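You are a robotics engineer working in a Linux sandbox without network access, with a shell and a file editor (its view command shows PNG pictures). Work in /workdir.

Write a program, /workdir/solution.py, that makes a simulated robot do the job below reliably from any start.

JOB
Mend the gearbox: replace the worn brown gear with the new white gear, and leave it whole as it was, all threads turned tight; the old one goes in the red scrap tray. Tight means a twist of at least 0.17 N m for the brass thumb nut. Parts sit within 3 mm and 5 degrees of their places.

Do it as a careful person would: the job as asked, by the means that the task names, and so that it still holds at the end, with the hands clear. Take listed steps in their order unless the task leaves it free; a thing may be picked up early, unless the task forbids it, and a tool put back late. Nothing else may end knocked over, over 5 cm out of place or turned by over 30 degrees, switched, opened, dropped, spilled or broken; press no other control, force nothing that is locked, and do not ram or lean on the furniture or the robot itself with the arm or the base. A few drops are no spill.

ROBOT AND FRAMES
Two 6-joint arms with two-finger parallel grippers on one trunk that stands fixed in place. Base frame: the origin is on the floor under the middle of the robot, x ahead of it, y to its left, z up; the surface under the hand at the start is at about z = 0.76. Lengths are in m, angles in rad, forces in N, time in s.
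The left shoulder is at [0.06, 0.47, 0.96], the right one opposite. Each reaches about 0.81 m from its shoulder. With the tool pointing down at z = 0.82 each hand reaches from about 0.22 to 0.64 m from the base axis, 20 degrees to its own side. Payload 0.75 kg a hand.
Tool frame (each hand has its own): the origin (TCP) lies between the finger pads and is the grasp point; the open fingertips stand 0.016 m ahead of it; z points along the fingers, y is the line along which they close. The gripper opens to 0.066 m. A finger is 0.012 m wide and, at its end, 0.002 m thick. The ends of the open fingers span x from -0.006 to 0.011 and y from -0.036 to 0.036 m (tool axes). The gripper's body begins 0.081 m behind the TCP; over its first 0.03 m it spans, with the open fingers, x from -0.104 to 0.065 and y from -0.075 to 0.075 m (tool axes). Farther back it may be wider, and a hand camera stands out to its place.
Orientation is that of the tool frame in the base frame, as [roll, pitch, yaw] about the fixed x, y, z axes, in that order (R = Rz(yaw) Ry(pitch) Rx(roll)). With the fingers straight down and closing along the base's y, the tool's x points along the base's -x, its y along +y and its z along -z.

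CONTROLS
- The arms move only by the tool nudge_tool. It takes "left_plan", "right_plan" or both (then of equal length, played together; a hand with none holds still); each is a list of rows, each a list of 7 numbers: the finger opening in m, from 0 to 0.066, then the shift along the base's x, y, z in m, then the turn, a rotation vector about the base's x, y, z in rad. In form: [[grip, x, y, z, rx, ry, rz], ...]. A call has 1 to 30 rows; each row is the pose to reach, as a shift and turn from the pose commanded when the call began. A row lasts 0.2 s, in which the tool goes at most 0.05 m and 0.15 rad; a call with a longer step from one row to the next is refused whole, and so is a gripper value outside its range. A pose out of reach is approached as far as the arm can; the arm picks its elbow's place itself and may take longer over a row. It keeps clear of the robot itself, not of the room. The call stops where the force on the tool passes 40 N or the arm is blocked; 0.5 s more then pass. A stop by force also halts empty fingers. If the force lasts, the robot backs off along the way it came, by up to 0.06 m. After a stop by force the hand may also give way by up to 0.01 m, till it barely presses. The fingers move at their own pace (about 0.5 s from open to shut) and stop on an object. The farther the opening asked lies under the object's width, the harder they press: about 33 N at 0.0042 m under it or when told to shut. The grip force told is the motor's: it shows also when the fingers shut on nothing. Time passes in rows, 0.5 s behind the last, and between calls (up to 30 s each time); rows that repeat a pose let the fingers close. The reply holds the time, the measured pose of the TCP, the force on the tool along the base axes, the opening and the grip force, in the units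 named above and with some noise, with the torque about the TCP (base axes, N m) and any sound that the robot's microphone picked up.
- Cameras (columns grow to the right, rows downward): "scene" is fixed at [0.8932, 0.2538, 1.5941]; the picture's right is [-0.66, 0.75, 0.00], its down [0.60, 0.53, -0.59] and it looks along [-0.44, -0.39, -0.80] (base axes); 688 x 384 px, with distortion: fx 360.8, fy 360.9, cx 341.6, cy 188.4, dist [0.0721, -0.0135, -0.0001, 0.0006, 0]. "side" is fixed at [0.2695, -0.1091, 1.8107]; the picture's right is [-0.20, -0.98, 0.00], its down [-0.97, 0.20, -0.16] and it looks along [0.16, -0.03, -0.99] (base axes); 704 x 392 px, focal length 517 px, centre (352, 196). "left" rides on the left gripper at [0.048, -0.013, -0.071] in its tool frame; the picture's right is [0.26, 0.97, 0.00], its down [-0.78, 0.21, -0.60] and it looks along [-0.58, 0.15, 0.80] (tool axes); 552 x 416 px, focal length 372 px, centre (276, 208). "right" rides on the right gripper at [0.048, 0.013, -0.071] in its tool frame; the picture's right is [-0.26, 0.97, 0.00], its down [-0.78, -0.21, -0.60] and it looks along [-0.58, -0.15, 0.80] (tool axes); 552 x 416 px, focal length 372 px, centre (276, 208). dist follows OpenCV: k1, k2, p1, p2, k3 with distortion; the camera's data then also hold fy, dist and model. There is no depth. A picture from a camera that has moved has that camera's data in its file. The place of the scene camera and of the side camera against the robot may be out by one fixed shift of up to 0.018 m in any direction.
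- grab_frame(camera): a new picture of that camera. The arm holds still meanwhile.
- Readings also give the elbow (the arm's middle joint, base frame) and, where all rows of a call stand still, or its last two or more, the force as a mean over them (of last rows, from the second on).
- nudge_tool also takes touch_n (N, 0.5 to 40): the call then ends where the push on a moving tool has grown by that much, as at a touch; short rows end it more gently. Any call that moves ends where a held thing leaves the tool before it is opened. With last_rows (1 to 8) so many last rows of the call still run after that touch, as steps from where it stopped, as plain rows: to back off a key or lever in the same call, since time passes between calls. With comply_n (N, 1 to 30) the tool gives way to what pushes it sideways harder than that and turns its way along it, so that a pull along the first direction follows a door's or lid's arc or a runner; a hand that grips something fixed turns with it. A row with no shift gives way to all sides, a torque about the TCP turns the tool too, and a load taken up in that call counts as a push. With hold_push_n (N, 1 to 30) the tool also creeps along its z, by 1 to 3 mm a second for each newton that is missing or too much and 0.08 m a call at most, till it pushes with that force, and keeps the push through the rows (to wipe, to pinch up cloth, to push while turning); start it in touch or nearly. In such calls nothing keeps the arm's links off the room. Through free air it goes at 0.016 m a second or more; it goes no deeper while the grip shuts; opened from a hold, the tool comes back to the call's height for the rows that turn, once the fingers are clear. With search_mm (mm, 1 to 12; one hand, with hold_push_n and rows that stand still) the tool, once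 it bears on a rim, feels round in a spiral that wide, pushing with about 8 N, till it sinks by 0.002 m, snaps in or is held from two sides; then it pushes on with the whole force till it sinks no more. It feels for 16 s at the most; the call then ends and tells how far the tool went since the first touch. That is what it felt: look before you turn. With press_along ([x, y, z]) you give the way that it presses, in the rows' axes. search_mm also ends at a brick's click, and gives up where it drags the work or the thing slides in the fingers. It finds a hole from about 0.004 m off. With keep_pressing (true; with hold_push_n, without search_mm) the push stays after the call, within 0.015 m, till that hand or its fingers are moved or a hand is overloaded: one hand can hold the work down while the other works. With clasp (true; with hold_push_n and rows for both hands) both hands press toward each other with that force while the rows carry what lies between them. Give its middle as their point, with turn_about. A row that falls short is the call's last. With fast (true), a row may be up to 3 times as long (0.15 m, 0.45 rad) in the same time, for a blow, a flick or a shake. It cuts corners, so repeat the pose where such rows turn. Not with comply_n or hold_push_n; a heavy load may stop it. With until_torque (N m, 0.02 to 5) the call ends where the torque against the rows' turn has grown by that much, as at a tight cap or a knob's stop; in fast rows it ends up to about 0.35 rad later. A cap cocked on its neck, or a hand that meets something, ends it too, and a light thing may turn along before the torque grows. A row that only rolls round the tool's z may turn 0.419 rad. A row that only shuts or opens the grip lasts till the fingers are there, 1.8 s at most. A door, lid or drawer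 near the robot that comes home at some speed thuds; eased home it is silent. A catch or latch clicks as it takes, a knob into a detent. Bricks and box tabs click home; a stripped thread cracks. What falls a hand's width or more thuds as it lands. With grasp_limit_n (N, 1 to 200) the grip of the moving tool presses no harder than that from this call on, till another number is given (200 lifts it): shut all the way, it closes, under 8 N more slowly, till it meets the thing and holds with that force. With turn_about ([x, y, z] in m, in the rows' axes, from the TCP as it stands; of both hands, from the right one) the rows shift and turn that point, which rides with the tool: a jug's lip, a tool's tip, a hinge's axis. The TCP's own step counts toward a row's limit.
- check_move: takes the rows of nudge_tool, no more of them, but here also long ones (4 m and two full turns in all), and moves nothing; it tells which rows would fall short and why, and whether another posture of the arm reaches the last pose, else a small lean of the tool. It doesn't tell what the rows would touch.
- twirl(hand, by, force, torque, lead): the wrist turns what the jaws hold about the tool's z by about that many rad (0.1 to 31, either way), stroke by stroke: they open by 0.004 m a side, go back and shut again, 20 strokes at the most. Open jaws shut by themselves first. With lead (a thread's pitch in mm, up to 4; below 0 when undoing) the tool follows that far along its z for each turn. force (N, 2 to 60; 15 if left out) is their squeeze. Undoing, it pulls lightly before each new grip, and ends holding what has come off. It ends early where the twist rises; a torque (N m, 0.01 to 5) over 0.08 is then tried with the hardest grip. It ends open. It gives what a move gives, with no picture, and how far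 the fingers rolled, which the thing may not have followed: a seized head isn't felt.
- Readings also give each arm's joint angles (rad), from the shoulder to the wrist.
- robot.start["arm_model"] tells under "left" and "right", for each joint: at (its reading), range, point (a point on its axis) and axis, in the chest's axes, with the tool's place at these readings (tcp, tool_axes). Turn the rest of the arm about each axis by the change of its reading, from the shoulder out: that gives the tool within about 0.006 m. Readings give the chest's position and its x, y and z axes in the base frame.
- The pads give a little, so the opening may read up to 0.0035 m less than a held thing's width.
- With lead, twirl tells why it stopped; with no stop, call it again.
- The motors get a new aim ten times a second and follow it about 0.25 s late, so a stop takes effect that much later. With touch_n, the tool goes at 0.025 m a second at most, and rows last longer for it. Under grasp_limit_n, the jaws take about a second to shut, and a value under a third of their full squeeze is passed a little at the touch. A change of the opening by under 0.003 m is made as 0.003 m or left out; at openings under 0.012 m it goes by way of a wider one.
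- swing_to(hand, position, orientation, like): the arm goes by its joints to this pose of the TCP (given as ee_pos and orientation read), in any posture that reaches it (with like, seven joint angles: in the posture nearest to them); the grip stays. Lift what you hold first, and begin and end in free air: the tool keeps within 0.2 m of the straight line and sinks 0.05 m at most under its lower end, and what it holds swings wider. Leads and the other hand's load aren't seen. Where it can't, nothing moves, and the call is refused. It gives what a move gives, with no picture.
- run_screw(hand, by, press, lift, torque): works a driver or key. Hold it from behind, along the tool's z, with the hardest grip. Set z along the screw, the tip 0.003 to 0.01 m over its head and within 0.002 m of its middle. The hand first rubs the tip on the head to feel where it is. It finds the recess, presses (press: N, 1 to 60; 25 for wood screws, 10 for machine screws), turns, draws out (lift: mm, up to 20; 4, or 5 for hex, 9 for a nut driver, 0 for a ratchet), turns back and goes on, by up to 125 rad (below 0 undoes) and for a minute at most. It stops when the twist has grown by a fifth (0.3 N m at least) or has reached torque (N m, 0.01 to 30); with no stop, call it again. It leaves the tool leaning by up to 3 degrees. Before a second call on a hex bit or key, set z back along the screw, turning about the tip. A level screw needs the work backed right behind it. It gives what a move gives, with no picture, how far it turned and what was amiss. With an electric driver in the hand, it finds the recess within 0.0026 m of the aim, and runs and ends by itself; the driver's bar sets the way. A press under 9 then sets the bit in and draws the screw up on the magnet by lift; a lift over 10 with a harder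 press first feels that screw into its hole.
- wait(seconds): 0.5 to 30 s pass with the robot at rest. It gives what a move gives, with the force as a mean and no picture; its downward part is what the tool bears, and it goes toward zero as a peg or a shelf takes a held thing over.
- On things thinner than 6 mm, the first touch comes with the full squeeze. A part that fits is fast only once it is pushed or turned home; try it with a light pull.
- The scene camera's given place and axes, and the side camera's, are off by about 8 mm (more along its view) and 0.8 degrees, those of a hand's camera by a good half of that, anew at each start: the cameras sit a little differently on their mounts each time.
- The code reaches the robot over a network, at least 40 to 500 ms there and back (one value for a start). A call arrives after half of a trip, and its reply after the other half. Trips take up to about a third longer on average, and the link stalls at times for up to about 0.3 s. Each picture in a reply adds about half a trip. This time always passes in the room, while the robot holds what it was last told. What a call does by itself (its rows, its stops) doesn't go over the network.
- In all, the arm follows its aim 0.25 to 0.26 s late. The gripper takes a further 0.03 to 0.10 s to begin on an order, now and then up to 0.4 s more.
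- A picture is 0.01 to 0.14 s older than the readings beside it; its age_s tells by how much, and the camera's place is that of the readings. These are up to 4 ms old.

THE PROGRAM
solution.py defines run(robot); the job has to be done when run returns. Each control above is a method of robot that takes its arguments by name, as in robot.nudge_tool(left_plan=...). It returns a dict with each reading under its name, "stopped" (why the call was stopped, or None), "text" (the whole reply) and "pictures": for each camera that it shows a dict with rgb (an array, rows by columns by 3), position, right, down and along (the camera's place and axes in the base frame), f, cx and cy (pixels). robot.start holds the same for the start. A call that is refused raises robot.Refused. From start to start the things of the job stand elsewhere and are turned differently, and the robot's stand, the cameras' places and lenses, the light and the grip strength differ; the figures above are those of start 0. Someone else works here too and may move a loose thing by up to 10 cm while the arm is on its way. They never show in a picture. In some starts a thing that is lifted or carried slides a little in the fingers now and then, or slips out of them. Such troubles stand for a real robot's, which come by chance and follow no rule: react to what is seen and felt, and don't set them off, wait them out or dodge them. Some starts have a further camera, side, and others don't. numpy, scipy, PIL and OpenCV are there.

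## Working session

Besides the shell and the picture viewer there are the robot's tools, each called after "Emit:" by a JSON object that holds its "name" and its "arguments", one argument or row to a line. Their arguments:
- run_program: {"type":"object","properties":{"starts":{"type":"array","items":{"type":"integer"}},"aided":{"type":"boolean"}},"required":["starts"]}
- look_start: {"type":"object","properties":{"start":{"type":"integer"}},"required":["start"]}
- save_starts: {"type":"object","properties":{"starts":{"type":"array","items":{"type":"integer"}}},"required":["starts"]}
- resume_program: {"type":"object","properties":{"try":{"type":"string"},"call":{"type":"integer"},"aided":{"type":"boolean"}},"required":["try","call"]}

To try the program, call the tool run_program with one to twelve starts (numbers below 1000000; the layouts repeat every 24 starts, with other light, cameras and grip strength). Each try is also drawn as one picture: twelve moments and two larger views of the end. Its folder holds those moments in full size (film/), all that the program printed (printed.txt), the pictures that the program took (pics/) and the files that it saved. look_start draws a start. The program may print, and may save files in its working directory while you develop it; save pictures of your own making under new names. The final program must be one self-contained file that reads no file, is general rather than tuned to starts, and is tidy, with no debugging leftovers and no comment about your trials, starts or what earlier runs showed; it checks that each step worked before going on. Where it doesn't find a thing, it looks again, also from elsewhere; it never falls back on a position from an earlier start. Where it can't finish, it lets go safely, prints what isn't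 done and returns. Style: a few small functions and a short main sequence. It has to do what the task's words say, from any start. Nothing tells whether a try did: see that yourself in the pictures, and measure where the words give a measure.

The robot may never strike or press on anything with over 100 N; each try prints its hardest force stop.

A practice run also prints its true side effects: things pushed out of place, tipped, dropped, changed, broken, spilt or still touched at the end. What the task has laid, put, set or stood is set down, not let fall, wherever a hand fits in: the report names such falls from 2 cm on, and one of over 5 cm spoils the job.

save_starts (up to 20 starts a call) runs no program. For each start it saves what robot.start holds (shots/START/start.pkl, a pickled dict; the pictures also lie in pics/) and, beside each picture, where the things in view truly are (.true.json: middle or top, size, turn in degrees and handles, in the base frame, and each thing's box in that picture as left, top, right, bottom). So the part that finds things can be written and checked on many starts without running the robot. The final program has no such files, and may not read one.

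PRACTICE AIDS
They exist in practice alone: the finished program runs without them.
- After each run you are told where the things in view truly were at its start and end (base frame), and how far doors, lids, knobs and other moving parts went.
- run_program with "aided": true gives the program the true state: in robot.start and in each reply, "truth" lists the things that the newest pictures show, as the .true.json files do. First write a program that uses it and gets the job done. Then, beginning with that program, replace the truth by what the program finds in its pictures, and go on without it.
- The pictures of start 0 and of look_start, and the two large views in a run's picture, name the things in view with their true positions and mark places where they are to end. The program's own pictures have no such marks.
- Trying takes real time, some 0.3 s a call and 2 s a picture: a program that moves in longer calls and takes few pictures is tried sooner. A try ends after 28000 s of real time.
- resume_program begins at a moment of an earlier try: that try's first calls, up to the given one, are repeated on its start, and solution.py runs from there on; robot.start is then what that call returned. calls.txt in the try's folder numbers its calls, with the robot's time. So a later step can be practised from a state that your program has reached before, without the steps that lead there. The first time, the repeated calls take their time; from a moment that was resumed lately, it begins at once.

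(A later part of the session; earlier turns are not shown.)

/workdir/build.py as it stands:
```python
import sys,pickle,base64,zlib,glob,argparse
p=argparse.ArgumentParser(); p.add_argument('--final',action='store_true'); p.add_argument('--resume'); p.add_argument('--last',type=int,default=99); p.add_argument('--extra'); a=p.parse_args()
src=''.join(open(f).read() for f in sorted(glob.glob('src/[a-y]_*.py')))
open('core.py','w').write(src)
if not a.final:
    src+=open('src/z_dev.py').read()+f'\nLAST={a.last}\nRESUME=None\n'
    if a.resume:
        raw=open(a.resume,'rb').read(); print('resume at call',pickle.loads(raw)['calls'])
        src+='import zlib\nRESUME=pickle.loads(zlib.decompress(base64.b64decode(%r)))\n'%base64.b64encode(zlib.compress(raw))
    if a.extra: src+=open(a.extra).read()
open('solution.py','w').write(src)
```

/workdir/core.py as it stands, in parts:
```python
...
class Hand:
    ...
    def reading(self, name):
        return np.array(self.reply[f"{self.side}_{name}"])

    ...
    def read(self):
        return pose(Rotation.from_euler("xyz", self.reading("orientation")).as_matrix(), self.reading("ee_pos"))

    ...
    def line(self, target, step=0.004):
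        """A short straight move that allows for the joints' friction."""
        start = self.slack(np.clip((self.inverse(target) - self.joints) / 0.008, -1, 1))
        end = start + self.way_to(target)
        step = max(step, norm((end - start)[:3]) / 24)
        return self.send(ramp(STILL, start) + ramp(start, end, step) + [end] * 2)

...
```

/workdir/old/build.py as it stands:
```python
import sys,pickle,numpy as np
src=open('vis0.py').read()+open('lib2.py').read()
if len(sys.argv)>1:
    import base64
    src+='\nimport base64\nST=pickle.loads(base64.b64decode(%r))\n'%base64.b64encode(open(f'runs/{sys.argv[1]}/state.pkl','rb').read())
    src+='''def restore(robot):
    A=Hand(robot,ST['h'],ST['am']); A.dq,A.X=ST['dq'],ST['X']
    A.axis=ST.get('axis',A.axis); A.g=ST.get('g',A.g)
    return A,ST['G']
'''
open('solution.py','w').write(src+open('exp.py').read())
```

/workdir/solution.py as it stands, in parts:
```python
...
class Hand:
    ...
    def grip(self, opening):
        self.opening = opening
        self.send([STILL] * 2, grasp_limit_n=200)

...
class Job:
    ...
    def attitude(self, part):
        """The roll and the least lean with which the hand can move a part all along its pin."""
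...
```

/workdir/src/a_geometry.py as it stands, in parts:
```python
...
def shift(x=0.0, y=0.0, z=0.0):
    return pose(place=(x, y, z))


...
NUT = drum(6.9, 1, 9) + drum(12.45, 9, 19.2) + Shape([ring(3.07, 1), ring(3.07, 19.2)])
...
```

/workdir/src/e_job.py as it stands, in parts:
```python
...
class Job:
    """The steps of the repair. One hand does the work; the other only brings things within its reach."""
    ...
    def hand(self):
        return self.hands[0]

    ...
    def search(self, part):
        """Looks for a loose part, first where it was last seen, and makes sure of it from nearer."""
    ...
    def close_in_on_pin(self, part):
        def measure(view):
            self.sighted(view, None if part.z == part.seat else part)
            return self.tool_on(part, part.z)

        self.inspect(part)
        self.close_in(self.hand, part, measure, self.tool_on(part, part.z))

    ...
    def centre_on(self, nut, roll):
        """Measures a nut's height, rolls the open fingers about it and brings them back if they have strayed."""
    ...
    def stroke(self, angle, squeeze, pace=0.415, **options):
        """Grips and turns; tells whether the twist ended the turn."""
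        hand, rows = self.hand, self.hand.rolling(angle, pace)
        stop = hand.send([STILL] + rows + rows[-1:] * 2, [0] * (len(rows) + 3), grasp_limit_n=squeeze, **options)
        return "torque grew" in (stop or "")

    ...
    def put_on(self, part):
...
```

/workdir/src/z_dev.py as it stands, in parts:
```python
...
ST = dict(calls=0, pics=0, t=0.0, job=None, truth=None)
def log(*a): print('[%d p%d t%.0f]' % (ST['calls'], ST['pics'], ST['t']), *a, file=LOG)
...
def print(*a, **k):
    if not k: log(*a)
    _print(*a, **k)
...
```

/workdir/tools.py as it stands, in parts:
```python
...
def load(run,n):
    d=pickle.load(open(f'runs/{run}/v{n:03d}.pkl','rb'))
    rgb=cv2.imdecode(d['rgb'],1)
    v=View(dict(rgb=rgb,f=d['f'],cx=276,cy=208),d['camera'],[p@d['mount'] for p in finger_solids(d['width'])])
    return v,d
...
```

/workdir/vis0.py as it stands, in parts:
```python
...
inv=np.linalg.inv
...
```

```bash
cd /workdir; sed -n '546,665p' runs/031_start54/log.txt | grep -v "  grip\|fit NUT\|match NUT" | sed 's/  */ /g; s/grasp_limit_n/gl/; s/, .press_along.: .0, 0, -1.//' | cut -c1-140
```

```text
[493 p150 t1033] STEP 11 put_on thumb nut real 1314 cpu 57
[495 p151 t1038] track NUT 0.91 at [ 553.6 -341.4 760.1] tilt 0.4 yaw 0.0
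[496 p151 t1042] settle miss [ 1.9 -0.5 -0.4] r W [ 545.5 -344.6 804.1] z[17.2 4.6] F[ 1. -0.1 3. ] w46.0
[497 p152 t1042] track NUT 0.79 at [ 554. -341.6 759.6] tilt 0.1 yaw -0.0
[498 p152 t1045] settle miss [-0.4 -0.3 -0.2] r W [ 543.6 -344.6 803.9] z[17. 4.4] F[ 3. -0.4 2.5] w46.0
[499 p153 t1045] track NUT 0.80 at [ 554. -341.4 759.9] tilt 0.1 yaw -0.0
[500 p153 t1049] line miss [ 0.4 -0.2 0.4] r W [ 550.9 -342.6 783.8] z[16.9 4.4] F[-9.1 -1.8 2.6] w46.0
[502 p154 t1050] hold [ 4.73 0.1 24.43] tilt [-17.77 -0.11]
[503 p154 t1053] line miss [-1. -0.1 -0.7] r W [ 550.5 -342. 803.2] z[16.9 4.7] F[-0.4 1. -6.1] w24.0
[505 p155 t1058] hold [ 4.67 0.14 24.81] tilt [-17.92 -0.2 ]
[505 p155 t1058] track box 0.88 at [467.3 -26.8 842.4] yaw -80.9 
[506 p155 t1061] settle miss [ 1. -1.2 2.2] r G [-42.4 -1.7 54.8] z[-11.9 13.7] F[-2.2 -2.7 2.1] w24.0
[507 p156 t1061] hold [ 5.15 0.23 23.98] tilt [-18.06 -0.24]
[507 p156 t1061] track box 0.68 at [466.9 -27.9 843.8] yaw -80.8 
[508 p156 t1065] settle miss [0.7 1.6 0.2] r G [-45.6 -1. 40.1] z[-11.8 14. ] F[-0.7 -0.5 2.9] w24.0
[509 p157 t1065] hold [ 5.46 0.31 23.57] tilt [-18.19 -0.31]
[509 p157 t1065] track box 0.73 at [467. -27.9 843.7] yaw -81.0 
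[510 p157 t1069] settle miss [-0.8 -2.1 -4.3] r G [-42.4 -2.7 35.3] z[-11.6 13.4] F[1.9 2.8 1.5] w24.0
[511 p158 t1069] hold [ 5.27 0.3 23.88] tilt [-18.36 -0.38]
[511 p158 t1069] track box 0.69 at [466.9 -28.2 843.5] yaw -81.0 
[512 p158 t1074] settle miss [-0.1 0.1 2.6] r G [-44.3 -2. 42.4] z[-12. 13.9] F[ 0.1 -0.4 0.7] w24.0
[513 p159 t1074] hold [ 5.45 0.32 23.62] tilt [-18.49 -0.42]
[513 p159 t1074] track box 0.76 at [466.7 -28. 843.7] yaw -81.0 
[514 p159 t1078] settle miss [-0.5 -0.4 -1.7] r G [-44. -2.3 37.9] z[-11.8 14.2] F[-4.8 -7. 0.6] w24.0
[515 p160 t1078] hold [ 5.42 0.31 23.7 ] tilt [-18.59 -0.41]
[515 p160 t1078] track box 0.71 at [467. -28. 843.6] yaw -81.0 
[516 p160 t1081] line miss [-0.3 -1.1 1.5] r G [-43.1 -2.3 30.6] z[-12. 14.3] F[2.2 4.5 4.9] w24.0
[519 p160 t1088] line miss [ 1.7 1.6 -2.5] r G [-44.6 -0.4 53.2] z[-11.7 14.1] F[ 0.4 -0.5 -5.7] w46.0
[521 p161 t1089] track box 0.79 at [466.8 -27.5 844.1] yaw -80.8 
[521 p161 t1089] ON PIN thumb nut [0.69 0.03 6.26] 0.74 tilt 0.1
[522 p161 t1092] settle miss [-1.9 -3. -4.9] r G [-36.7 -9.9 48.4] z[-10.8 12.1] F[2.7 4.1 3.3] w46.0
[523 p162 t1092] track box 0.77 at [466.7 -28.2 843.9] yaw -80.8 
[523 p162 t1092] ON PIN thumb nut [0.5 0.37 5.98] 0.73 tilt 0.1
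[524 p162 t1096] settle miss [-0.4 0.7 0.4] r G [-40.1 -7.8 53.4] z[-11.4 12.5] F[1.8 3.1 4.2] w46.0
[525 p163 t1096] track box 0.77 at [466.6 -28. 843.9] yaw -80.8 
[525 p163 t1096] ON PIN thumb nut [0.41 0.38 5.94] 0.76 tilt 0.1
[526 p163 t1100] line miss [0.4 0.9 4.1] r G [-44.4 -2.1 36. ] z[-11.5 12.6] F[-11.4 -15. -0.7] w46.0
[527 p163 t1102] line miss [ 1.6 -1.1 -2.6] r G [-42.3 -1.2 29.3] z[-11. 13.2] F[15.1 17. -2.2] w46.0
[530 p164 t1104] track box 0.63 at [467.9 -27.9 842.5] yaw -80.4 
[530 p164 t1104] ON PIN thumb nut [0.09 0.16 6.68] 0.67 tilt 0.1
[531 p164 t1108] NUT 6.68 [0.18 2.07 3.53] [0.15 0.2 0.56]
[532 p164 t1110] line miss [1.5 0.5 1.4] r G [-43.9 -1.1 34. ] z[-11. 13.] F[-12.7 -15.7 -1.2] w46.0
[533 p164 t1111] NUT 6.68 [-0.92 -1.81 -1.03] [-0.26 0.22 -0.28]
[534 p164 t1116] send {'gl': 15} r G [-44. -2.3 33.5] z[-11.1 12.7] F[1.3 0.5 0.8] w24.4 M[0.04 0.04 0.14] q6 2.68
[538 p165 t1122] track box 0.66 at [467.6 -27.9 842.4] yaw -80.6 
[538 p165 t1122] ON PIN thumb nut [ 0.83 -0.69 6.48] 0.67 tilt 0.0
[539 p165 t1125] NUT 6.48 [-2.39 -0.7 -4.37] [-0.22 0.35 0.27]
[540 p165 t1127] line miss [-1.5 -1.7 -4.6] r G [-42.2 -4.4 27.8] z[-11. 12.3] F[ 6.8 8.5 -2.8] w46.4
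[541 p165 t1128] NUT 6.48 [1.74 2.02 4.62] [ 0.38 -0.49 -0.19]
[542 p165 t1130] line miss [1. 0.8 1.1] r G [-44.2 -1.5 33.5] z[-11.5 12.8] F[-0.6 1. 0.3] w46.4
[543 p165 t1132] NUT 6.48 [-1.23 -0.76 -1.29] [-0.26 0.22 -0.15]
[544 p165 t1138] send {'gl': 15, 'hold_push_n': 2} r G [-45.7 -0.6 24. ] z[-12. 13.7] F[5.5 4.4 7.8] w24.0 M[-0.15 0.25 0.14] q6 2.69
[548 p166 t1144] track box 0.75 at [468.8 -28.1 842.6] yaw -80.4 
[548 p166 t1144] ON PIN thumb nut [-0.23 -0.69 4.97] 0.64 tilt 0.1
[549 p166 t1147] NUT 4.97 [ 36.84 -27.16 13.27] [-1.27 -0.95 -2.95]
[550 p166 t1150] line miss [ 36.5 -16.4 12.5] r G [-54.4 -1.3 55.2] z[-13.1 14.5] F[-1. -0.6 -4.7] w45.6
[552 p167 t1153] track box 0.73 at [477.8 -22.5 842.4] yaw -85.0 
[552 p167 t1153] ON PIN thumb nut [ 0.89 -0.83 5.72] 0.78 tilt 0.0
[553 p167 t1157] settle miss [-1. -4.3 -9.2] r G [-33.3 -9.9 43.3] z[-13.3 13.7] F[-6.4 -8.4 0.8] w45.6
[554 p168 t1157] track box 0.69 at [478.8 -23. 842.5] yaw -84.7 
[554 p168 t1157] ON PIN thumb nut [ 0.78 -1. 6.12] 0.66 tilt 0.0
[555 p168 t1161] settle miss [ 0.8 0.2 -2.5] r G [-37.7 -7.7 50.3] z[-14.4 14.4] F[2.5 3.6 1.2] w45.6
[556 p169 t1161] track box 0.65 at [478.8 -22.9 842.5] yaw -84.9 
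[556 p169 t1161] ON PIN thumb nut [ 0.91 -1.03 6.15] 0.69 tilt 0.0
[557 p169 t1164] line miss [-0.5 -1.4 -2.4] r G [-41.6 -3.7 30. ] z[-14.1 14.1] F[-11.7 -15.2 -0.6] w45.6
[560 p170 t1167] track box 0.65 at [478.8 -22.9 842.5] yaw -84.7 
[560 p170 t1167] ON PIN thumb nut [-0.05 0.34 4.75] 0.66 tilt 0.0
[561 p170 t1170] NUT 4.75 [-0.79 0.01 1.93] [-0.47 0.22 0.51]
[562 p170 t1175] send {'gl': 15} r G [-43.2 -2.8 30.7] z[-14.4 14.7] F[7.4 8. 0.6] w24.8 M[-0.03 0.07 0.15] q6 2.69
[566 p171 t1182] track box 0.64 at [479. -22.9 842.5] yaw -84.7 
[566 p171 t1182] ON PIN thumb nut [ 0.82 -1.03 5.09] 0.67 tilt 0.0
[567 p171 t1185] NUT 5.09 [-1.94 -1.42 -4.65] [-0.29 0.19 0.17]
[568 p171 t1187] line miss [0.9 0.2 0.3] r G [-43. -2.2 31.6] z[-14.6 14.8] F[12.2 14.7 -1.1] w45.6
[569 p171 t1188] NUT 5.09 [-0.97 -0.31 0.16] [-0.04 0.18 -0.14]
[570 p171 t1194] send {'gl': 15, 'hold_push_n': 2} r G [-34.4 3.2 19.6] z[-13.1 16.5] F[ 0.2 -4.2 8.3] w22.0 M[-1.21 -1.17 1.44] q6 2.64
[574 p172 t1200] track box 0.79 at [485.3 -20.1 842.5] yaw -86.2 
[574 p172 t1200] ON PIN thumb nut [-0.03 -0.53 3.36] 0.62 tilt 0.1
[575 p172 t1203] NUT 3.36 [3.26 1.5 1.35] [ 0.08 -0.15 0.25]
[576 p172 t1205] line miss [-1.7 0.8 -1.5] r G [-43.5 -4.9 28.1] z[-16.2 15.5] F[-13.5 -14.3 0.5] w46.0
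[577 p172 t1206] NUT 3.36 [ 1.68 -0.65 -0.07] [-0. 0.08 -0.43]
[578 p172 t1212] send {'gl': 15} r G [-42.9 -3.7 31.5] z[-16.2 15.6] F[7.8 9. 1.2] w24.4 M[-0.16 0.19 0.13] q6 2.68
[582 p173 t1218] track box 0.81 at [485.2 -20.3 842.5] yaw -86.3 
[582 p173 t1218] ON PIN thumb nut [ 0.11 -0.62 2.69] 0.69 tilt 0.1
[583 p173 t1221] NUT 2.69 [ 0.68 -1.33 -3.99] [-0.36 0.24 -0.42]
[584 p173 t1223] line miss [0.5 0.7 3.1] r G [-43.3 -2.7 32. ] z[-16.2 16. ] F[-5. -5.9 1. ] w46.4
[585 p173 t1224] NUT 2.69 [-0.89 -0.06 -2.88] [ 0.06 0.61 -0.34]
[586 p173 t1228] STOP stopped in row 6 (right hand): the held thing left the tool; the commanded pose is now the measured one
[586 p173 t1228] send {'gl': 15} r G [-32.9 8.6 33.7] z[-15.7 16.6] F[ 0.3 1. -0.6] w0.0 M[-0.11 0.07 -0.02] q6 -0.81
[588 p173 t1233] line miss [1.6 2.7 1.3] r G [-28.9 16.5 61.6] z[-15.8 17. ] F[ 1.2 0.6 -3.7] w45.6
[590 p174 t1234] track box 0.79 at [484.8 -20.1 842.4] yaw -86.5 
```

```bash
cd /workdir; cat > /tmp/nuts.py <<'E'
import sys,glob,re
import numpy as np
for r in sorted(sum((glob.glob(f'runs/{p}_*') for p in sys.argv[1:]),[])):
    t=open(r+'/log.txt').read()
    for m in re.finditer(r'STEP (1[12]) put_on(.*?)(?=STEP |\Z)',t,re.S):
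        out=[]; z=None; zt=None; lean=0; n=0
        for l in m.group(2).split('\n'):
            k=re.search(r' NUT (-?[\d.]+) \[',l)
            if k and 'fit' not in l and 'match' not in l and 'track' not in l: z=float(k.group(1))
            k=re.search(r"send \{'grasp_limit_n': 15(.*?)\} . G \[(.*?)\] z\[(.*?)\]",l)
            if k:
                tz=float(k.group(2).split()[2]); lean=np.hypot(*map(float,k.group(3).split()))
                out.append(('%.1f'%z)+('P(%.0f)'%(tz-z) if 'push' in k.group(1) else ''))
        if any('P' in o for o in out) or len(out)>7: print(r[5:],m.group(1),'lean %.0f'%lean,' '.join(out))
        else: print('.',end='')
E
python /tmp/nuts.py 025 026 027 028 031
```

```text
...025_start13 12 lean 0 5.8 5.6P(22) 4.0 3.2 2.5
..025_start15 11 lean 13 5.6 5.6P(19) 4.5 4.0 2.6
........025_start20 12 lean 1 5.5 5.6P(25) 5.2 3.0
....025_start23 12 lean 1 5.4 5.1P(21) 4.5 3.5 2.6
..026_start104 11 lean 0 6.1 6.1P(23) 4.8 4.1 3.3
....................027_start31 12 lean 0 6.5 6.8P(25) 4.9 5.7P(25) 4.4 3.2
...027_start33 12 lean 0 6.5 6.6P(24) 4.9 3.8 3.2 2.9
....028_start27 11 lean 13 6.1 5.2 5.4P(21) 4.4 3.4 2.5
..028_start28 12 lean 0 7.2 7.2P(24) 6.2 5.4 4.2 3.1
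..028_start36 11 lean 0 6.4 6.5P(22) 5.0 4.1 3.4
.028_start38 11 lean 0 6.1 5.4 5.1P(25) 4.1 2.8 2.7
......028_start41 12 lean 0 5.6 5.4P(20) 4.2 3.4 2.4
.....031_start45 11 lean 12 6.5 6.3P(16) 4.7 4.7 3.6 3.0
.031_start47 11 lean 15 6.7 5.1 5.0P(22) 3.8 2.6
.....031_start50 11 lean 2 6.1 5.8P(18) 5.1 4.2 3.0
.031_start51 11 lean 11 5.7 5.7P(15) 5.1 4.2 3.0
...031_start54 11 lean 22 6.7 6.5P(18) 4.8 5.1P(15) 3.4 2.7 2.4
.
```

```bash
cd /workdir; python - <<'E'
import pickle,glob
for r in sorted(glob.glob('runs/031_*')+glob.glob('runs/028_*')):
    fs=sorted(glob.glob(r+'/v*.pkl'))
    if 'DONE' not in open(r+'/log.txt').read(): continue
    for f in fs[::-1][:8]:
        d=pickle.load(open(f,'rb')); t=[x for x in d['truth'] or [] if 'nut' in x['name']]
        if len(t)==2: print(r[5:],[(x['centre'][2],x.get('foot_top_z'),x.get('yaw')) for x in t]); break
E
sed -n '695,830p' runs/031_start54/log.txt | grep "send\|TIGHT\|NUT [0-9]* *[-0-9.]* \[" | grep -v "fit\|match" | sed 's/  */ /g; s/grasp_limit_n/gl/' | cut -c1-160; tail -5 runs/031_start54/printed.txt
```

```text
028_start24 [(0.855, [0.846, 0.865], 122.0), (0.855, [0.846, 0.865], 146.0)]
028_start27 [(0.855, [0.846, 0.865], 43.0), (0.855, [0.846, 0.865], 151.0)]
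028_start28 [(0.855, [0.846, 0.865], 138.0), (0.855, [0.846, 0.865], 77.0)]
028_start34 [(0.855, [0.846, 0.865], 147.0), (0.855, [0.846, 0.865], 146.0)]
028_start36 [(0.855, [0.846, 0.865], 152.0), (0.855, [0.846, 0.865], 141.0)]
028_start38 [(0.855, [0.846, 0.865], 129.0), (0.855, [0.846, 0.865], 145.0)]
028_start39 [(0.855, [0.846, 0.865], 97.0), (0.855, [0.846, 0.865], 118.0)]
028_start40 [(0.855, [0.846, 0.865], 23.0), (0.855, [0.846, 0.865], 129.0)]
028_start41 [(0.855, [0.846, 0.865], 15.0), (0.855, [0.846, 0.865], 115.0)]
028_start42 [(0.855, [0.846, 0.865], 38.0), (0.855, [0.846, 0.865], 143.0)]
028_start43 [(0.855, [0.846, 0.865], 129.0), (0.855, [0.846, 0.865], 129.0)]
031_start45 [(0.855, [0.846, 0.865], 41.0), (0.855, [0.846, 0.865], 148.0)]
031_start47 [(0.855, [0.846, 0.865], 97.0), (0.855, [0.846, 0.865], 141.0)]
031_start48 [(0.855, [0.846, 0.865], 114.0), (0.855, [0.846, 0.865], 19.0)]
031_start49 [(0.855, [0.846, 0.865], 156.0), (0.855, [0.846, 0.865], 123.0)]
031_start50 [(0.855, [0.846, 0.865], 117.0), (0.855, [0.846, 0.865], 124.0)]
031_start51 [(0.855, [0.846, 0.865], 42.0), (0.855, [0.846, 0.865], 117.0)]
031_start53 [(0.855, [0.846, 0.865], 63.0), (0.855, [0.846, 0.865], 122.0)]
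031_start54 [(0.856, [0.846, 0.865], -106.0), (0.855, [0.846, 0.865], 77.0)]
[616 p179 t1284] NUT 2.07 [ 0.65 -0.62 -1.45] [-0.04 0.14 -0.51]
[617 p179 t1294] send {'gl': 200, 'until_torque': 0.1955} r G [-44.3 -3. 39.4] z[-16.6 16.2] F[-1.2 -0.3 1.1] w0.0 M[-0.04 -0.1 0.12] q6 1.03
[617 p179 t1294] TIGHTEN 0 False 2.33
[630 p183 t1318] NUT 2.15 [-0.84 -1.66 -2.97] [-0.54 0.11 0.36]
[631 p183 t1328] send {'gl': 200, 'until_torque': 0.1955} r G [-44.1 -1.6 39.7] z[-16.6 16.4] F[2.9 5.4 1.7] w0.0 M[-0.02 0.08 -0.07] q6 0.90
[631 p183 t1328] TIGHTEN 0 False 2.20
[648 p188 t1359] NUT 1.77 [ 1.55 -2.12 -3.3 ] [ 0.22 -0.53 0.25]
[650 p188 t1362] NUT 1.77 [ 1.96 -0.57 0.55] [ 0.08 0.09 -0.36]
[651 p188 t1370] send {'gl': 200, 'until_torque': 0.1955} r G [-42.6 -3.7 29. ] z[-16.5 16.2] F[ 1.3 2.1 -0.7] w23.6 M[-0.2 0.18 -0.13] q6 0.17
[651 p188 t1370] TIGHTEN 0 True 1.47
[664 p192 t1391] NUT 1.16 [-2.34 0.18 -4.16] [-0.26 0.22 0.7 ]
[666 p192 t1395] NUT 1.16 [ 0.13 1.41 -0.7 ] [ 0.07 -0.08 -0.11]
[667 p192 t1401] send {'gl': 200, 'until_torque': 0.1955} r G [-42.1 -4.2 28.5] z[-16.5 15.8] F[2.8 3.8 1.7] w23.6 M[-0.19 0.11 -0.14] q6 0.15
[667 p192 t1401] TIGHTEN 1 True 0.50
[684 p198 t1431] NUT 0.57 [-1.25 -1.5 -5.17] [-0.51 0.41 0.4 ]
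[686 p198 t1434] NUT 0.57 [-0.36 -1.41 -4.45] [-0.45 0.4 -0.16]
[688 p198 t1438] NUT 0.57 [ 0.75 -0.44 -4.26] [ 0.07 0.04 -0.3 ]
[703 p202 t1463] NUT 0.95 [-1.64 -2.76 -5.67] [-0.39 0.61 -0.08]
[705 p202 t1466] NUT 0.95 [-0.9 0.83 -0.38] [ 0.1 0.1 -0.33]
[706 p202 t1472] send {'gl': 200, 'until_torque': 0.28900000000000003} r G [-42.6 -3.9 27.9] z[-16.6 15.8] F[4.8 6.8 0.3] w24.0 M[-0.54 -0.23 0.18] q6 0.12
[706 p202 t1472] TIGHTEN 2 False 0.27
Setback: the cover slipped out of the fingers
DROP collar step 9 lift 53
Setback: the collar slipped out of the fingers
Setback: the knob sits badly in the fingers
DONE real 2757
```

```bash
cd /workdir; cat > /tmp/yaw.py <<'E'
import pickle,glob,re,sys,numpy as np
sys.path.insert(0,'/workdir')
def nuts(f):
    d=pickle.load(open(f,'rb')); T=d['truth'] or []
    t=[x for x in T if 'nut' in x['name']]; p=[x for x in T if 'cover' in x['name']]
    if len(t)==2 and p and d['box'] is not None:
        t.sort(key=lambda x:-(np.linalg.inv(d['box'])@np.r_[x['centre'],1])[0])
        return [(x['yaw']-p[0]['yaw'])%360 for x in t]
for r in sorted(sum((glob.glob(f'runs/{p}_*') for p in sys.argv[1:]),[])):
    fs=sorted(glob.glob(r+'/v*.pkl')); L=open(r+'/log.txt').read()
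    if 'DONE' not in L: continue
    a=next(filter(None,map(nuts,fs[:12])),None); b=next(filter(None,map(nuts,fs[::-1][:10])),None)
    if not b: continue
    for step,k in (('11',1),('12',0)):
        s=re.search(r'STEP %s put_on(.*?)STEP '%step,L,re.S).group(1)
        S=re.findall(r"until_torque.*? z\[(.*?)\].*?M\[(.*?)\].*?\n.*TIGHTEN (\d) (\w+) (\S+)",s)
        lean=np.hypot(*map(float,S[-1][0].split()))
        print(r[5:8],r[14:],step,'lean %2.0f'%lean,'yaw',a and '%.0f'%a[k],'%.0f'%b[k],' '.join('%s%s:%s'%(x[2],x[3][0],x[4]) for x in S if not(x[2]=='0' and x[3]=='False')))
E
python /tmp/yaw.py 028 031 | sort -k5 -n
```

```text
028 24 12 lean  0 yaw 0 225 0T:1.08 1T:0.16 2F:0.28
028 27 12 lean  0 yaw 0 235 0T:0.64 1T:0.21 2T:0.12
028 28 11 lean  0 yaw 0 224 0T:0.63 1T:0.19 2T:0.12
028 28 12 lean  0 yaw 0 163 0T:1.70 1T:0.09 2F:0.29
028 34 11 lean  0 yaw 0 231 0T:0.76 1T:0.38 2T:0.24
028 34 12 lean  0 yaw 0 230 0T:0.66 1T:0.24 2T:0.16
028 36 12 lean  0 yaw 0 229 0T:1.20 1T:0.30 2T:0.15
028 38 12 lean  0 yaw 0 234 0T:1.08 1T:0.11 2T:0.12
028 39 12 lean  0 yaw 0 217 0T:1.01 1T:0.10 2F:0.28
028 40 12 lean  0 yaw 0 215 0T:0.96 1T:0.04 2F:0.30
028 41 12 lean  0 yaw 0 210 0T:1.21 1T:0.24 2T:0.11
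028 43 11 lean  0 yaw 0 218 0T:0.84 1T:0.04 2F:0.28
028 43 12 lean  0 yaw 0 218 0T:0.74 1T:0.30 2T:0.17
031 47 12 lean  0 yaw 0 239 0T:0.87 1T:0.02 2F:0.29
031 48 12 lean  0 yaw 0 97 0T:2.31 1T:0.31 2T:0.16
031 49 11 lean  0 yaw 0 234 0T:1.79 1T:0.00 2T:0.18
031 50 12 lean  0 yaw 0 226 0T:1.02 1T:0.10 2F:0.29
031 53 12 lean  0 yaw 0 220 0T:0.65 1T:0.23 2T:0.11
028 36 11 lean  1 yaw 0 240 0T:1.19 1T:0.25 2T:0.15
028 38 11 lean  1 yaw 0 218 0T:1.01 1T:0.08 2F:0.30
031 45 12 lean  1 yaw 0 231 0T:0.81 1T:0.03 2T:0.17
031 51 12 lean  1 yaw 0 198 0T:0.74 1T:0.23 2T:0.19
028 41 11 lean  3 yaw 0 110 0T:1.44 1T:0.05 2F:0.29
028 42 12 lean  3 yaw 0 232 0T:1.29 1T:0.31 2T:0.17
031 50 11 lean  3 yaw 0 219 0T:1.23 1T:0.30 2T:0.18
028 40 11 lean  5 yaw 0 109 0T:1.34 1T:0.47 2F:0.28
031 49 12 lean  6 yaw 0 201 0T:1.30 1T:0.27 2T:0.25
031 54 12 lean  6 yaw 0 164 0T:0.98 1T:0.04 2F:0.29
028 24 11 lean  8 yaw 0 201 0T:1.17 1T:0.25 2T:0.17
031 48 11 lean  8 yaw 0 192 0T:0.80 1T:0.40 2T:0.24
031 51 11 lean 10 yaw 0 123 0T:1.12 1T:0.19 2T:0.09
028 27 11 lean 12 yaw 0 127 0T:1.12 1T:0.19 2T:0.10
031 45 11 lean 12 yaw 0 124 0T:1.19 1T:0.25 2T:0.09
028 39 11 lean 13 yaw 0 196 0T:1.04 1T:0.10 2F:0.29
031 47 11 lean 14 yaw 0 195 0T:1.15 1T:0.18 2F:0.29
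031 53 11 lean 14 yaw 0 161 0T:1.19 1T:0.29 2T:0.20
028 42 11 lean 18 yaw 0 127 0T:2.11 1T:0.15 2F:0.28
031 54 11 lean 23 yaw 0 341 0T:1.47 1T:0.50 2F:0.27
```

```bash
cd /workdir; cat > /tmp/exp.py <<'E'

def experiment(job):
    nut=job.box.nuts[1]; hand=job.hand
    def truth():
        T=ST['truth'] or []; t=[x for x in T if 'nut' in x['name']]; c=[x for x in T if 'cover' in x['name']]
        t.sort(key=lambda x:(inv(job.box.pose)@np.r_[x['centre'],1])[0])
        return t and c and ((t[0]['yaw']-c[0]['yaw'])%360,t[0]['centre'][2],t[0]['foot_top_z'])
    job.close_in_on_pin(nut)
    for start,angle,torque in [(-.85,.75,.1955)]*6+[(0.15,.75,.1955),(-.85,.75,.29),(-.85,.75,.29)]:
        job.centre_on(nut,start); a=truth(); r0=hand.roll
        m0=hand.reading('torque')@hand.read[:3,2]
        stopped=job.stroke(angle,200,0.05,until_torque=torque)
        print('yaw',a,'from %.2f'%r0,'torque',torque,stopped,'went %.2f'%(hand.roll-r0),'M %.2f > %.2f'%(m0,hand.reading('torque')@hand.read[:3,2]),'w %.1f'%(hand.width*1000))
    job.centre_on(nut,0); print(truth()); hand.line(shift(z=.04)@hand.tool)
def steps(job): return [(experiment,job)]*14
Job.attempt=lambda s,f,*a: f(*a)
class _P: name='x'
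Job.name='job'
E
python build.py --resume runs/031_start54/state12.pkl --last 13 --extra /tmp/exp.py; ls runs | tail -3; head -3 runs/031_start54/calls.txt
```

```text
resume at call 709
031_start53
031_start54
031_start55
1 1.8 s swing_to
2 2.2 s grab_frame
3 4.9 s swing_to
```

Emit:
{"name": "resume_program", "arguments": {
  "try": "031_start54",
  "call": 709,
  "aided": true
}}

```text
start 54: the program ran to its end; ended at 1620 s after 60 calls; force stops 1, the hardest at 40 N; side effects: none; picture: runs/032_start54/film.png
truly, at the start (base frame, m): motor on its service plate middle [0.484, -0.091, 0.818], turned -81.0 degrees; new white gear middle [0.442, 0.189, 0.779], turned -130.0 degrees; gearbox cover middle [0.459, -0.029, 0.831], turned -81.0 degrees; brass thumb nut middle [0.451, 0.016, 0.855], turned -81.0 degrees; brass thumb nut middle [0.466, -0.074, 0.855], turned -81.0 degrees; pull knob middle [0.46, -0.037, 0.877], turned -81.0 degrees; red scrap tray top [0.313, -0.139, 0.764], turned -92.0 degrees; red scrap tray middle [0.313, -0.139, 0.774], turned -92.0 degrees; service board middle [0.427, 0.257, 0.768], turned -105.0 degrees; upper loop-side guard clip middle [0.783, -0.123, 1.06], turned to 80.0 degrees (shut 0.0, open 80.0); red motor lead middle [0.755, -0.247, 0.832]; leaflet middle [0.722, 0.124, 0.893], turned -91.0 degrees; taped splice middle [0.714, -0.357, 0.765], turned -90.0 degrees; fan head middle [0.82, -0.254, 0.861], turned to 0.1 degrees (shut 0.0, open 35.0)
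truly, at the end (base frame, m): motor on its service plate middle [0.484, -0.09, 0.818], turned -82.0 degrees; new white gear middle [0.313, -0.022, 0.77], turned -165.0 degrees; gearbox cover middle [0.459, -0.03, 0.834], turned -82.0 degrees; brass thumb nut middle [0.547, -0.342, 0.769], turned 76.0 degrees; brass thumb nut middle [0.364, -0.278, 0.769], turned 87.0 degrees; pull knob middle [0.462, -0.344, 0.773], turned -166.0 degrees; red scrap tray top [0.313, -0.139, 0.764], turned -92.0 degrees; service board middle [0.427, 0.257, 0.768], turned -105.0 degrees; leaflet middle [0.722, 0.124, 0.893], turned -91.0 degrees; red scrap tray middle [0.313, -0.139, 0.774], turned -92.0 degrees; test block lid middle [0.572, 0.5, 0.79], turned to -0.0 degrees (shut 0.0, open 100.0); quick-connect test block middle [0.58, 0.5, 0.781], turned -90.0 degrees; new white capacitor middle [0.531, 0.737, 0.769], turned -70.0 degrees
truly, parts that move: upper loop-side guard clip turns from 0 (shut) to 80 (open) degrees: 80 at the start, 80 to 80 on the way, 80 at the end; fan head turns from 0 (shut) to 35 (open) degrees: 0.1 at the start, 0.1 to 0.1 on the way, 0.1 at the end; test block lid turns from 0 (shut) to 100 (open) degrees: -0 at the start, -0 to -0 on the way, -0 at the end; lower loop-side guard clip turns from 0 (shut) to 80 (open) degrees: 80 at the start, 80 to 80 on the way, 80 at the end; fan tilt joint turns from 0 (shut) to 25 (open) degrees: -0 at the start, -0 to -0 on the way, -0 at the end; fan rotor turns from 0 (shut) to 360 (open) degrees: -0.1 at the start, -0.1 to -0.1 on the way, -0.1 at the end
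FAILED in step 12 Setback("the gearbox can't be found")
```

```bash
cd /workdir; ls runs | tail -3; diff -rq src old/src_031; grep -n "def tighten" -A14 src/e_job.py; grep -n "def screw_on" -A12 src/e_job.py; grep -n "in_the_open" src/e_job.py
```

```text
031_start54
031_start55
032_start54
Files src/a_geometry.py and old/src_031/a_geometry.py differ
Files src/d_find.py and old/src_031/d_find.py differ
Files src/e_job.py and old/src_031/e_job.py differ
493:    def tighten(self, nut):
494-        """Turns with the hardest grip until more than a tight nut's twist has stopped the wrist twice, then nips up."""
495-        stops = 0
496-        for _ in range(18):
497-            angle, pace, torque = ((2.6, 0.1, 1.15), (0.7, 0.05, 1.15), (0.3, 0.04, 1.7))[stops]
498-            self.centre_on(nut, -angle / 2)
499-            stopped = self.stroke(angle, 200, pace, until_torque=torque * TIGHT)
500-            log("   TIGHTEN", stops, stopped, "%.2f" % (self.hand.roll + angle / 2))
501-            if stops == 2:
502-                return self.hand.grip(nut.opening)
503-            stops += stopped
504-        raise Setback("the thumb nut doesn't get tight")
505-
506-    def put_on(self, part):
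507-        hand = self.hand
482:    def screw_on(self, nut):
483-        before = np.inf
484-        for _ in range(14):
485-            self.centre_on(nut, -SWEEP / 2)
486-            if nut.z < 2.4 * MM:
487-                return self.tighten(nut)
488-            push = dict(hold_push_n=2, press_along=[0, 0, -1]) if nut.z > max(5 * MM, before - 0.3 * MM) else {}
489-            before = nut.z
490-            self.stroke(SWEEP, 15, **push)
491-        raise Setback("the thumb nut doesn't run down")
492-
493-    def tighten(self, nut):
494-        """Turns with the hardest grip until more than a tight nut's twist has stopped the wrist twice, then nips up."""
102:    def in_the_open(self, place):
198:            if share > 0.52 or share > 0.4 and self.in_the_open(first[:3, 3]):
```

```bash
cd /workdir; cat > /tmp/exp.py <<'E'

def experiment(job):
    nut=job.box.nuts[1]; hand=job.hand; att=job.attitude
    def truth():
        T=ST['truth'] or []; t=[x for x in T if 'nut' in x['name']]; c=[x for x in T if 'cover' in x['name']]
        t.sort(key=lambda x:(inv(job.box.pose)@np.r_[x['centre'],1])[0])
        return t and c and ((t[0]['yaw']-c[0]['yaw']+100)%360-100,t[0]['centre'][2])
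    def go(start,angle,torque,pace=.05):
        job.centre_on(nut,start); a=truth(); r0=hand.roll
        m0=hand.reading('torque')@hand.read[:3,2]
        stopped=job.stroke(angle,200,pace,**(dict(until_torque=torque) if torque else {}))
        log('EXP yaw',a,'from %.2f'%r0,'torque',torque,stopped,'went %.2f'%(hand.roll-r0),'M %.2f > %.2f'%(m0,hand.reading('torque')@hand.read[:3,2]),'w %.1f'%(hand.width*1000))
        return stopped
    for lean in (0,-.25,-.4):
        job.attitude=lambda part:(att(part)[0],min(lean,att(part)[1])); log('EXP lean',job.attitude(nut)[1])
        try:
            job.close_in_on_pin(nut)
            if not lean: go(-.85,.75,.1955)
            go(.7,-1.4,0,.2); go(.7,-1.4,0,.2); go(.7,-1.4,0,.2)
            go(-.35,.7,.1955); go(.15,.7,.1955)
            n=0
            for k in range(9):
                n+=go(-1.1,1.0,.1955)
                if n==3: break
            go(-.45,.35,.29,.04)
            job.centre_on(nut,0); log('EXP yaw',truth())
        except Setback as e: log('EXP setback',e); hand.grip(.046)
        hand.line(shift(z=.04)@hand.tool)
def steps(job): return [(job.prepare,),(job.take_off,job.box.knob),(experiment,job)]
Job.attempt=lambda s,f,*a: f(*a)
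Job.name='job'
E
python build.py --extra /tmp/exp.py; python -m py_compile solution.py
```

```text
(no output)
```

Emit:
{"name": "run_program", "arguments": {
  "starts": [24,28,52],
  "aided": true
}}

```text
start 24: the program ran to its end; ended at 737 s after 465 calls; force stops 0; side effects: none; picture: runs/033_start24/film.png
truly, at the start (base frame, m): motor on its service plate middle [0.541, -0.184, 0.818], turned -80.0 degrees; new white gear middle [0.459, 0.012, 0.777], turned -117.0 degrees; gearbox cover middle [0.515, -0.123, 0.831], turned -80.0 degrees; brass thumb nut middle [0.507, -0.077, 0.855], turned -80.0 degrees; brass thumb nut middle [0.523, -0.168, 0.855], turned -80.0 degrees; pull knob middle [0.516, -0.13, 0.877], turned -80.0 degrees; red scrap tray top [0.367, -0.268, 0.764], turned -76.0 degrees; red scrap tray middle [0.367, -0.268, 0.774], turned -76.0 degrees; service board middle [0.463, 0.136, 0.768], turned -73.0 degrees
truly, at the end (base frame, m): motor on its service plate middle [0.54, -0.183, 0.818], turned -80.0 degrees; new white gear middle [0.459, 0.012, 0.777], turned -117.0 degrees; gearbox cover middle [0.514, -0.122, 0.831], turned -80.0 degrees; brass thumb nut middle [0.506, -0.076, 0.855], turned -96.0 degrees; brass thumb nut middle [0.522, -0.167, 0.855], turned -80.0 degrees; pull knob middle [0.508, -0.436, 0.773], turned 179.0 degrees; red scrap tray top [0.367, -0.268, 0.764], turned -76.0 degrees; service board middle [0.463, 0.136, 0.768], turned -73.0 degrees; red scrap tray middle [0.367, -0.268, 0.774], turned -76.0 degrees; leaflet middle [0.784, 0.086, 0.893], turned -85.0 degrees; upper loop-side guard clip middle [0.833, -0.224, 1.06], turned to 80.0 degrees (shut 0.0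, open 80.0); new white capacitor middle [0.581, 0.637, 0.769], turned -70.0 degrees; red motor lead middle [0.805, -0.347, 0.832]; test block lid middle [0.623, 0.4, 0.79], turned to -0.0 degrees (shut 0.0, open 100.0); quick-connect test block middle [0.63, 0.4, 0.781], turned -90.0 degrees; meter test key middle [0.608, 0.75, 0.798], slid to -0.0 (shut 0.0, open 0.002)
truly, parts that move: test block lid turns from 0 (shut) to 100 (open) degrees: -0 at the start, -0 to -0 on the way, -0 at the end; meter test key slides from 0 (shut) to 2 (open) mm: -0 at the start, -0 to -0 on the way, -0 at the end; upper loop-side guard clip turns from 0 (shut) to 80 (open) degrees: 80 at the start, 80 to 80 on the way, 80 at the end; fan head turns from 0 (shut) to 35 (open) degrees: 0.1 at the start, 0.1 to 0.1 on the way, 0.1 at the end; lower loop-side guard clip turns from 0 (shut) to 80 (open) degrees: 80 at the start, 80 to 80 on the way, 80 at the end
DONE real 1152

start 28: the program ran to its end; ended at 831 s after 427 calls; force stops 0; side effects: none; picture: runs/033_start28/film.png
truly, at the start (base frame, m): motor on its service plate middle [0.479, 0.089, 0.818], turned -87.0 degrees; new white gear middle [0.299, 0.371, 0.779], turned -127.0 degrees; gearbox cover middle [0.46, 0.153, 0.831], turned -87.0 degrees; brass thumb nut middle [0.457, 0.199, 0.855], turned -87.0 degrees; brass thumb nut middle [0.463, 0.107, 0.855], turned -87.0 degrees; pull knob middle [0.46, 0.145, 0.877], turned -87.0 degrees; red scrap tray top [0.326, 0.011, 0.764], turned -87.0 degrees; red scrap tray middle [0.326, 0.011, 0.774], turned -87.0 degrees; service board middle [0.402, 0.415, 0.768], turned -78.0 degrees; leaflet middle [0.706, 0.244, 0.893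], turned -91.0 degrees
truly, at the end (base frame, m): motor on its service plate middle [0.479, 0.09, 0.818], turned -87.0 degrees; new white gear middle [0.299, 0.371, 0.779], turned -127.0 degrees; gearbox cover middle [0.46, 0.154, 0.831], turned -87.0 degrees; brass thumb nut middle [0.457, 0.2, 0.855], turned -103.0 degrees; brass thumb nut middle [0.462, 0.108, 0.855], turned -87.0 degrees; pull knob middle [0.31, 0.212, 0.773], turned -43.0 degrees; red scrap tray top [0.326, 0.011, 0.764], turned -87.0 degrees; leaflet middle [0.706, 0.244, 0.893], turned -91.0 degrees; service board middle [0.402, 0.415, 0.768], turned -78.0 degrees; red scrap tray middle [0.326, 0.011, 0.774], turned -87.0 degrees; red motor lead middle [0.755, -0.097, 0.832]
truly, parts that move: test block lid turns from 0 (shut) to 100 (open) degrees: -0 at the start, -0 to -0 on the way, -0 at the end; fan head turns from 0 (shut) to 35 (open) degrees: 0.1 at the start, 0.1 to 0.1 on the way, 0.1 at the end
DONE real 1240

start 52: the program ran to its end; ended at 672 s after 413 calls; force stops 0; side effects: none; picture: runs/033_start52/film.png
truly, at the start (base frame, m): motor on its service plate middle [0.479, 0.089, 0.818], turned -87.0 degrees; new white gear middle [0.299, 0.371, 0.779], turned -127.0 degrees; gearbox cover middle [0.46, 0.153, 0.831], turned -87.0 degrees; brass thumb nut middle [0.457, 0.199, 0.855], turned -87.0 degrees; brass thumb nut middle [0.463, 0.107, 0.855], turned -87.0 degrees; pull knob middle [0.46, 0.145, 0.877], turned -87.0 degrees; red scrap tray top [0.326, 0.011, 0.764], turned -87.0 degrees; red scrap tray middle [0.326, 0.011, 0.774], turned -87.0 degrees; service board middle [0.402, 0.415, 0.768], turned -78.0 degrees
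truly, at the end (base frame, m): motor on its service plate middle [0.478, 0.09, 0.818], turned -86.0 degrees; new white gear middle [0.299, 0.371, 0.779], turned -127.0 degrees; gearbox cover middle [0.459, 0.154, 0.831], turned -86.0 degrees; brass thumb nut middle [0.457, 0.2, 0.855], turned -103.0 degrees; brass thumb nut middle [0.462, 0.108, 0.855], turned -86.0 degrees; pull knob middle [0.308, 0.185, 0.773], turned -44.0 degrees; red scrap tray top [0.326, 0.011, 0.764], turned -87.0 degrees; leaflet middle [0.706, 0.244, 0.893], turned -91.0 degrees; service board middle [0.402, 0.415, 0.768], turned -78.0 degrees; red scrap tray middle [0.326, 0.011, 0.774], turned -87.0 degrees; upper loop-side guard clip middle [0.783, 0.027, 1.06], turned to 80.0 degrees (shut 0.0, open 80.0); red motor lead middle [0.755, -0.097, 0.832]
truly, parts that move: test block lid turns from 0 (shut) to 100 (open) degrees: -0 at the start, -0 to -0 on the way, -0 at the end; upper loop-side guard clip turns from 0 (shut) to 80 (open) degrees: 80 at the start, 80 to 80 on the way, 80 at the end; fan head turns from 0 (shut) to 35 (open) degrees: 0.1 at the start, 0.1 to 0.1 on the way, 0.1 at the end
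DONE real 1073
```

```bash
cd /workdir; for s in 24 28 52; do grep "EXP" runs/033_start$s/log.txt | grep -v "torque 0 " | cut -d' ' -f5- | sed 's/torque //'; echo; done
```

```text
lean -0.1499999999999997
yaw (0.0, 0.855) from -0.85 0.1955 True went 0.32 M 0.08 > 0.23 w 23.6
yaw (215.0, 0.856) from -0.33 0.1955 False went 0.68 M 0.13 > -0.18 w 23.6
yaw (177.0, 0.856) from 0.13 0.1955 False went 0.70 M -0.11 > -0.20 w 24.3
yaw (138.0, 0.856) from -1.09 0.1955 False went 0.99 M 0.14 > -0.15 w 23.2
yaw (81.0, 0.856) from -1.08 0.1955 False went 0.98 M 0.13 > -0.19 w 23.2
yaw (22.0, 0.855) from -1.10 0.1955 True went 0.57 M 0.10 > 0.28 w 23.6
yaw (-11.0, 0.855) from -1.10 0.1955 True went 0.08 M 0.09 > 0.30 w 23.9
yaw (-15.0, 0.855) from -1.09 0.1955 True went 0.11 M 0.11 > 0.30 w 23.9
yaw (-15.0, 0.855) from -0.44 0.29 True went 0.06 M 0.09 > 0.23 w 23.6
yaw (-18.0, 0.855)
lean -0.25
yaw (225.0, 0.856) from -0.35 0.1955 False went 0.69 M 0.13 > -0.20 w 23.8
yaw (181.0, 0.856) from 0.13 0.1955 False went 0.70 M -0.14 > -0.20 w 24.3
yaw (146.0, 0.856) from -1.10 0.1955 False went 0.98 M 0.12 > -0.11 w 23.4
yaw (84.0, 0.856) from -1.10 0.1955 False went 0.98 M 0.10 > -0.13 w 23.4
yaw (24.0, 0.856) from -1.10 0.1955 True went 0.56 M 0.11 > 0.21 w 23.9
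yaw (-11.0, 0.855) from -1.09 0.1955 True went 0.08 M 0.10 > 0.27 w 24.5
yaw (-15.0, 0.855) from -1.10 0.1955 True went 0.11 M 0.09 > 0.23 w 24.5
yaw (-15.0, 0.855) from -0.44 0.29 False went 0.34 M 0.14 > -0.27 w 23.8
yaw (-18.0, 0.855)
lean -0.4
yaw (199.0, 0.856) from -0.34 0.1955 True went 0.48 M 0.16 > 0.16 w 24.1
yaw (175.0, 0.856) from 0.15 0.1955 False went 0.69 M -0.05 > -0.24 w 25.5
yaw (141.0, 0.856) from -1.10 0.1955 False went 0.99 M 0.06 > -0.14 w 23.4
yaw (83.0, 0.856) from -1.08 0.1955 False went 0.98 M 0.16 > -0.17 w 23.4
yaw (23.0, 0.855) from -1.10 0.1955 True went 0.53 M 0.05 > 0.30 w 24.1
yaw (-8.0, 0.855) from -1.10 0.1955 True went 0.07 M 0.15 > 0.29 w 25.5
yaw (-12.0, 0.855) from -1.09 0.1955 True went 0.04 M 0.19 > 0.39 w 25.3
yaw (-14.0, 0.855) from -0.45 0.29 False went 0.33 M -0.00 > -0.25 w 23.0
yaw (-16.0, 0.855)

lean 0
yaw (0.0, 0.855) from -0.84 0.1955 True went 0.21 M 0.08 > 0.19 w 23.4
yaw (227.0, 0.856) from -0.35 0.1955 False went 0.69 M 0.07 > -0.14 w 23.9
yaw (187.0, 0.856) from 0.14 0.1955 False went 0.70 M -0.09 > -0.15 w 23.7
yaw (147.0, 0.856) from -1.09 0.1955 False went 0.99 M 0.10 > -0.10 w 23.9
yaw (89.0, 0.856) from -1.11 0.1955 False went 1.00 M 0.05 > -0.07 w 23.9
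yaw (32.0, 0.856) from -1.09 0.1955 True went 0.90 M 0.10 > 0.25 w 23.1
yaw (-10.0, 0.855) from -1.10 0.1955 True went 0.08 M 0.12 > 0.21 w 23.7
yaw (-15.0, 0.855) from -1.09 0.1955 True went 0.03 M 0.08 > 0.23 w 23.4
yaw (-19.0, 0.855) from -0.44 0.29 False went 0.33 M 0.07 > -0.30 w 22.9
yaw (-20.0, 0.855)
lean -0.25
yaw (197.0, 0.856) from -0.36 0.1955 False went 0.69 M -0.04 > -0.23 w 23.9
yaw (162.0, 0.856) from 0.15 0.1955 False went 0.69 M -0.03 > -0.23 w 24.7
yaw (119.0, 0.856) from -1.10 0.1955 False went 0.99 M 0.01 > -0.13 w 23.9
yaw (62.0, 0.856) from -1.08 0.1955 False went 0.99 M 0.14 > -0.12 w 23.4
yaw (12.0, 0.855) from -1.11 0.1955 True went 0.49 M 0.12 > 0.29 w 24.2
yaw (-14.0, 0.855) from -1.09 0.1955 True went 0.04 M 0.08 > 0.24 w 24.7
yaw (-16.0, 0.855) from -1.09 0.1955 True went 0.03 M 0.06 > 0.22 w 25.0
yaw (-17.0, 0.855) from -0.45 0.29 False went 0.34 M 0.13 > -0.17 w 23.4
yaw (-18.0, 0.855)
lean -0.4
yaw (197.0, 0.856) from -0.35 0.1955 True went 0.50 M -0.01 > 0.08 w 23.4
yaw (179.0, 0.856) from 0.13 0.1955 False went 0.70 M -0.11 > -0.30 w 25.0
yaw (142.0, 0.856) from -1.10 0.1955 False went 0.99 M 0.04 > -0.07 w 23.4
yaw (78.0, 0.856) from -1.11 0.1955 False went 0.99 M 0.07 > -0.22 w 23.4
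yaw (17.0, 0.855) from -1.10 0.1955 True went 0.59 M 0.05 > 0.41 w 25.2
yaw (-13.0, 0.855) from -1.09 0.1955 True went 0.06 M 0.04 > 0.37 w 25.7
yaw (-14.0, 0.855) from -1.08 0.1955 True went 0.03 M 0.13 > 0.26 w 25.7
yaw (-15.0, 0.855) from -0.44 0.29 False went 0.34 M 0.10 > -0.28 w 23.4
yaw (-16.0, 0.855)

lean 0
yaw (0.0, 0.855) from -0.85 0.1955 True went 0.23 M 0.11 > 0.21 w 23.1
yaw (226.0, 0.856) from -0.33 0.1955 False went 0.68 M 0.11 > -0.06 w 23.9
yaw (187.0, 0.856) from 0.16 0.1955 False went 0.69 M -0.05 > -0.16 w 23.7
yaw (148.0, 0.856) from -1.10 0.1955 False went 1.00 M 0.09 > -0.09 w 23.9
yaw (90.0, 0.856) from -1.08 0.1955 False went 0.98 M 0.11 > -0.15 w 23.9
yaw (34.0, 0.856) from -1.10 0.1955 True went 0.97 M 0.01 > 0.27 w 23.1
yaw (-15.0, 0.855) from -1.09 0.1955 True went 0.01 M 0.07 > 0.23 w 23.4
yaw (-17.0, 0.855) from -1.09 0.1955 True went 0.02 M 0.10 > 0.25 w 23.4
yaw (-19.0, 0.855) from -0.45 0.29 False went 0.34 M 0.09 > -0.20 w 23.4
yaw (-20.0, 0.855)
lean -0.25
yaw (196.0, 0.856) from -0.34 0.1955 False went 0.69 M 0.04 > -0.25 w 23.9
yaw (166.0, 0.856) from 0.14 0.1955 False went 0.70 M -0.04 > -0.23 w 25.2
yaw (128.0, 0.856) from -1.10 0.1955 False went 0.99 M 0.05 > -0.17 w 23.4
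yaw (74.0, 0.856) from -1.11 0.1955 False went 0.99 M 0.07 > -0.12 w 23.4
yaw (14.0, 0.855) from -1.09 0.1955 True went 0.41 M 0.02 > 0.38 w 24.4
yaw (-11.0, 0.855) from -1.10 0.1955 True went 0.05 M 0.03 > 0.27 w 25.2
yaw (-14.0, 0.855) from -1.09 0.1955 True went 0.04 M 0.09 > 0.34 w 25.2
yaw (-16.0, 0.855) from -0.45 0.29 False went 0.33 M 0.02 > -0.22 w 23.1
yaw (-17.0, 0.855)
lean -0.4
yaw (196.0, 0.856) from -0.34 0.1955 True went 0.52 M 0.04 > 0.10 w 23.7
yaw (175.0, 0.856) from 0.14 0.1955 True went 0.19 M -0.03 > 0.15 w 23.9
yaw (168.0, 0.856) from -1.11 0.1955 False went 1.00 M 0.14 > -0.06 w 23.4
yaw (105.0, 0.856) from -1.11 0.1955 False went 0.99 M 0.03 > -0.01 w 23.4
yaw (43.0, 0.856) from -1.10 0.1955 True went 0.96 M -0.00 > 0.29 w 23.7
yaw (-12.0, 0.855) from -1.09 0.1955 True went 0.11 M 0.13 > 0.21 w 25.7
yaw (-15.0, 0.855) from -1.09 0.1955 True went 0.03 M 0.06 > 0.27 w 25.7
yaw (-16.0, 0.855) from -0.46 0.29 False went 0.35 M 0.04 > -0.12 w 23.4
yaw (-17.0, 0.855)
```

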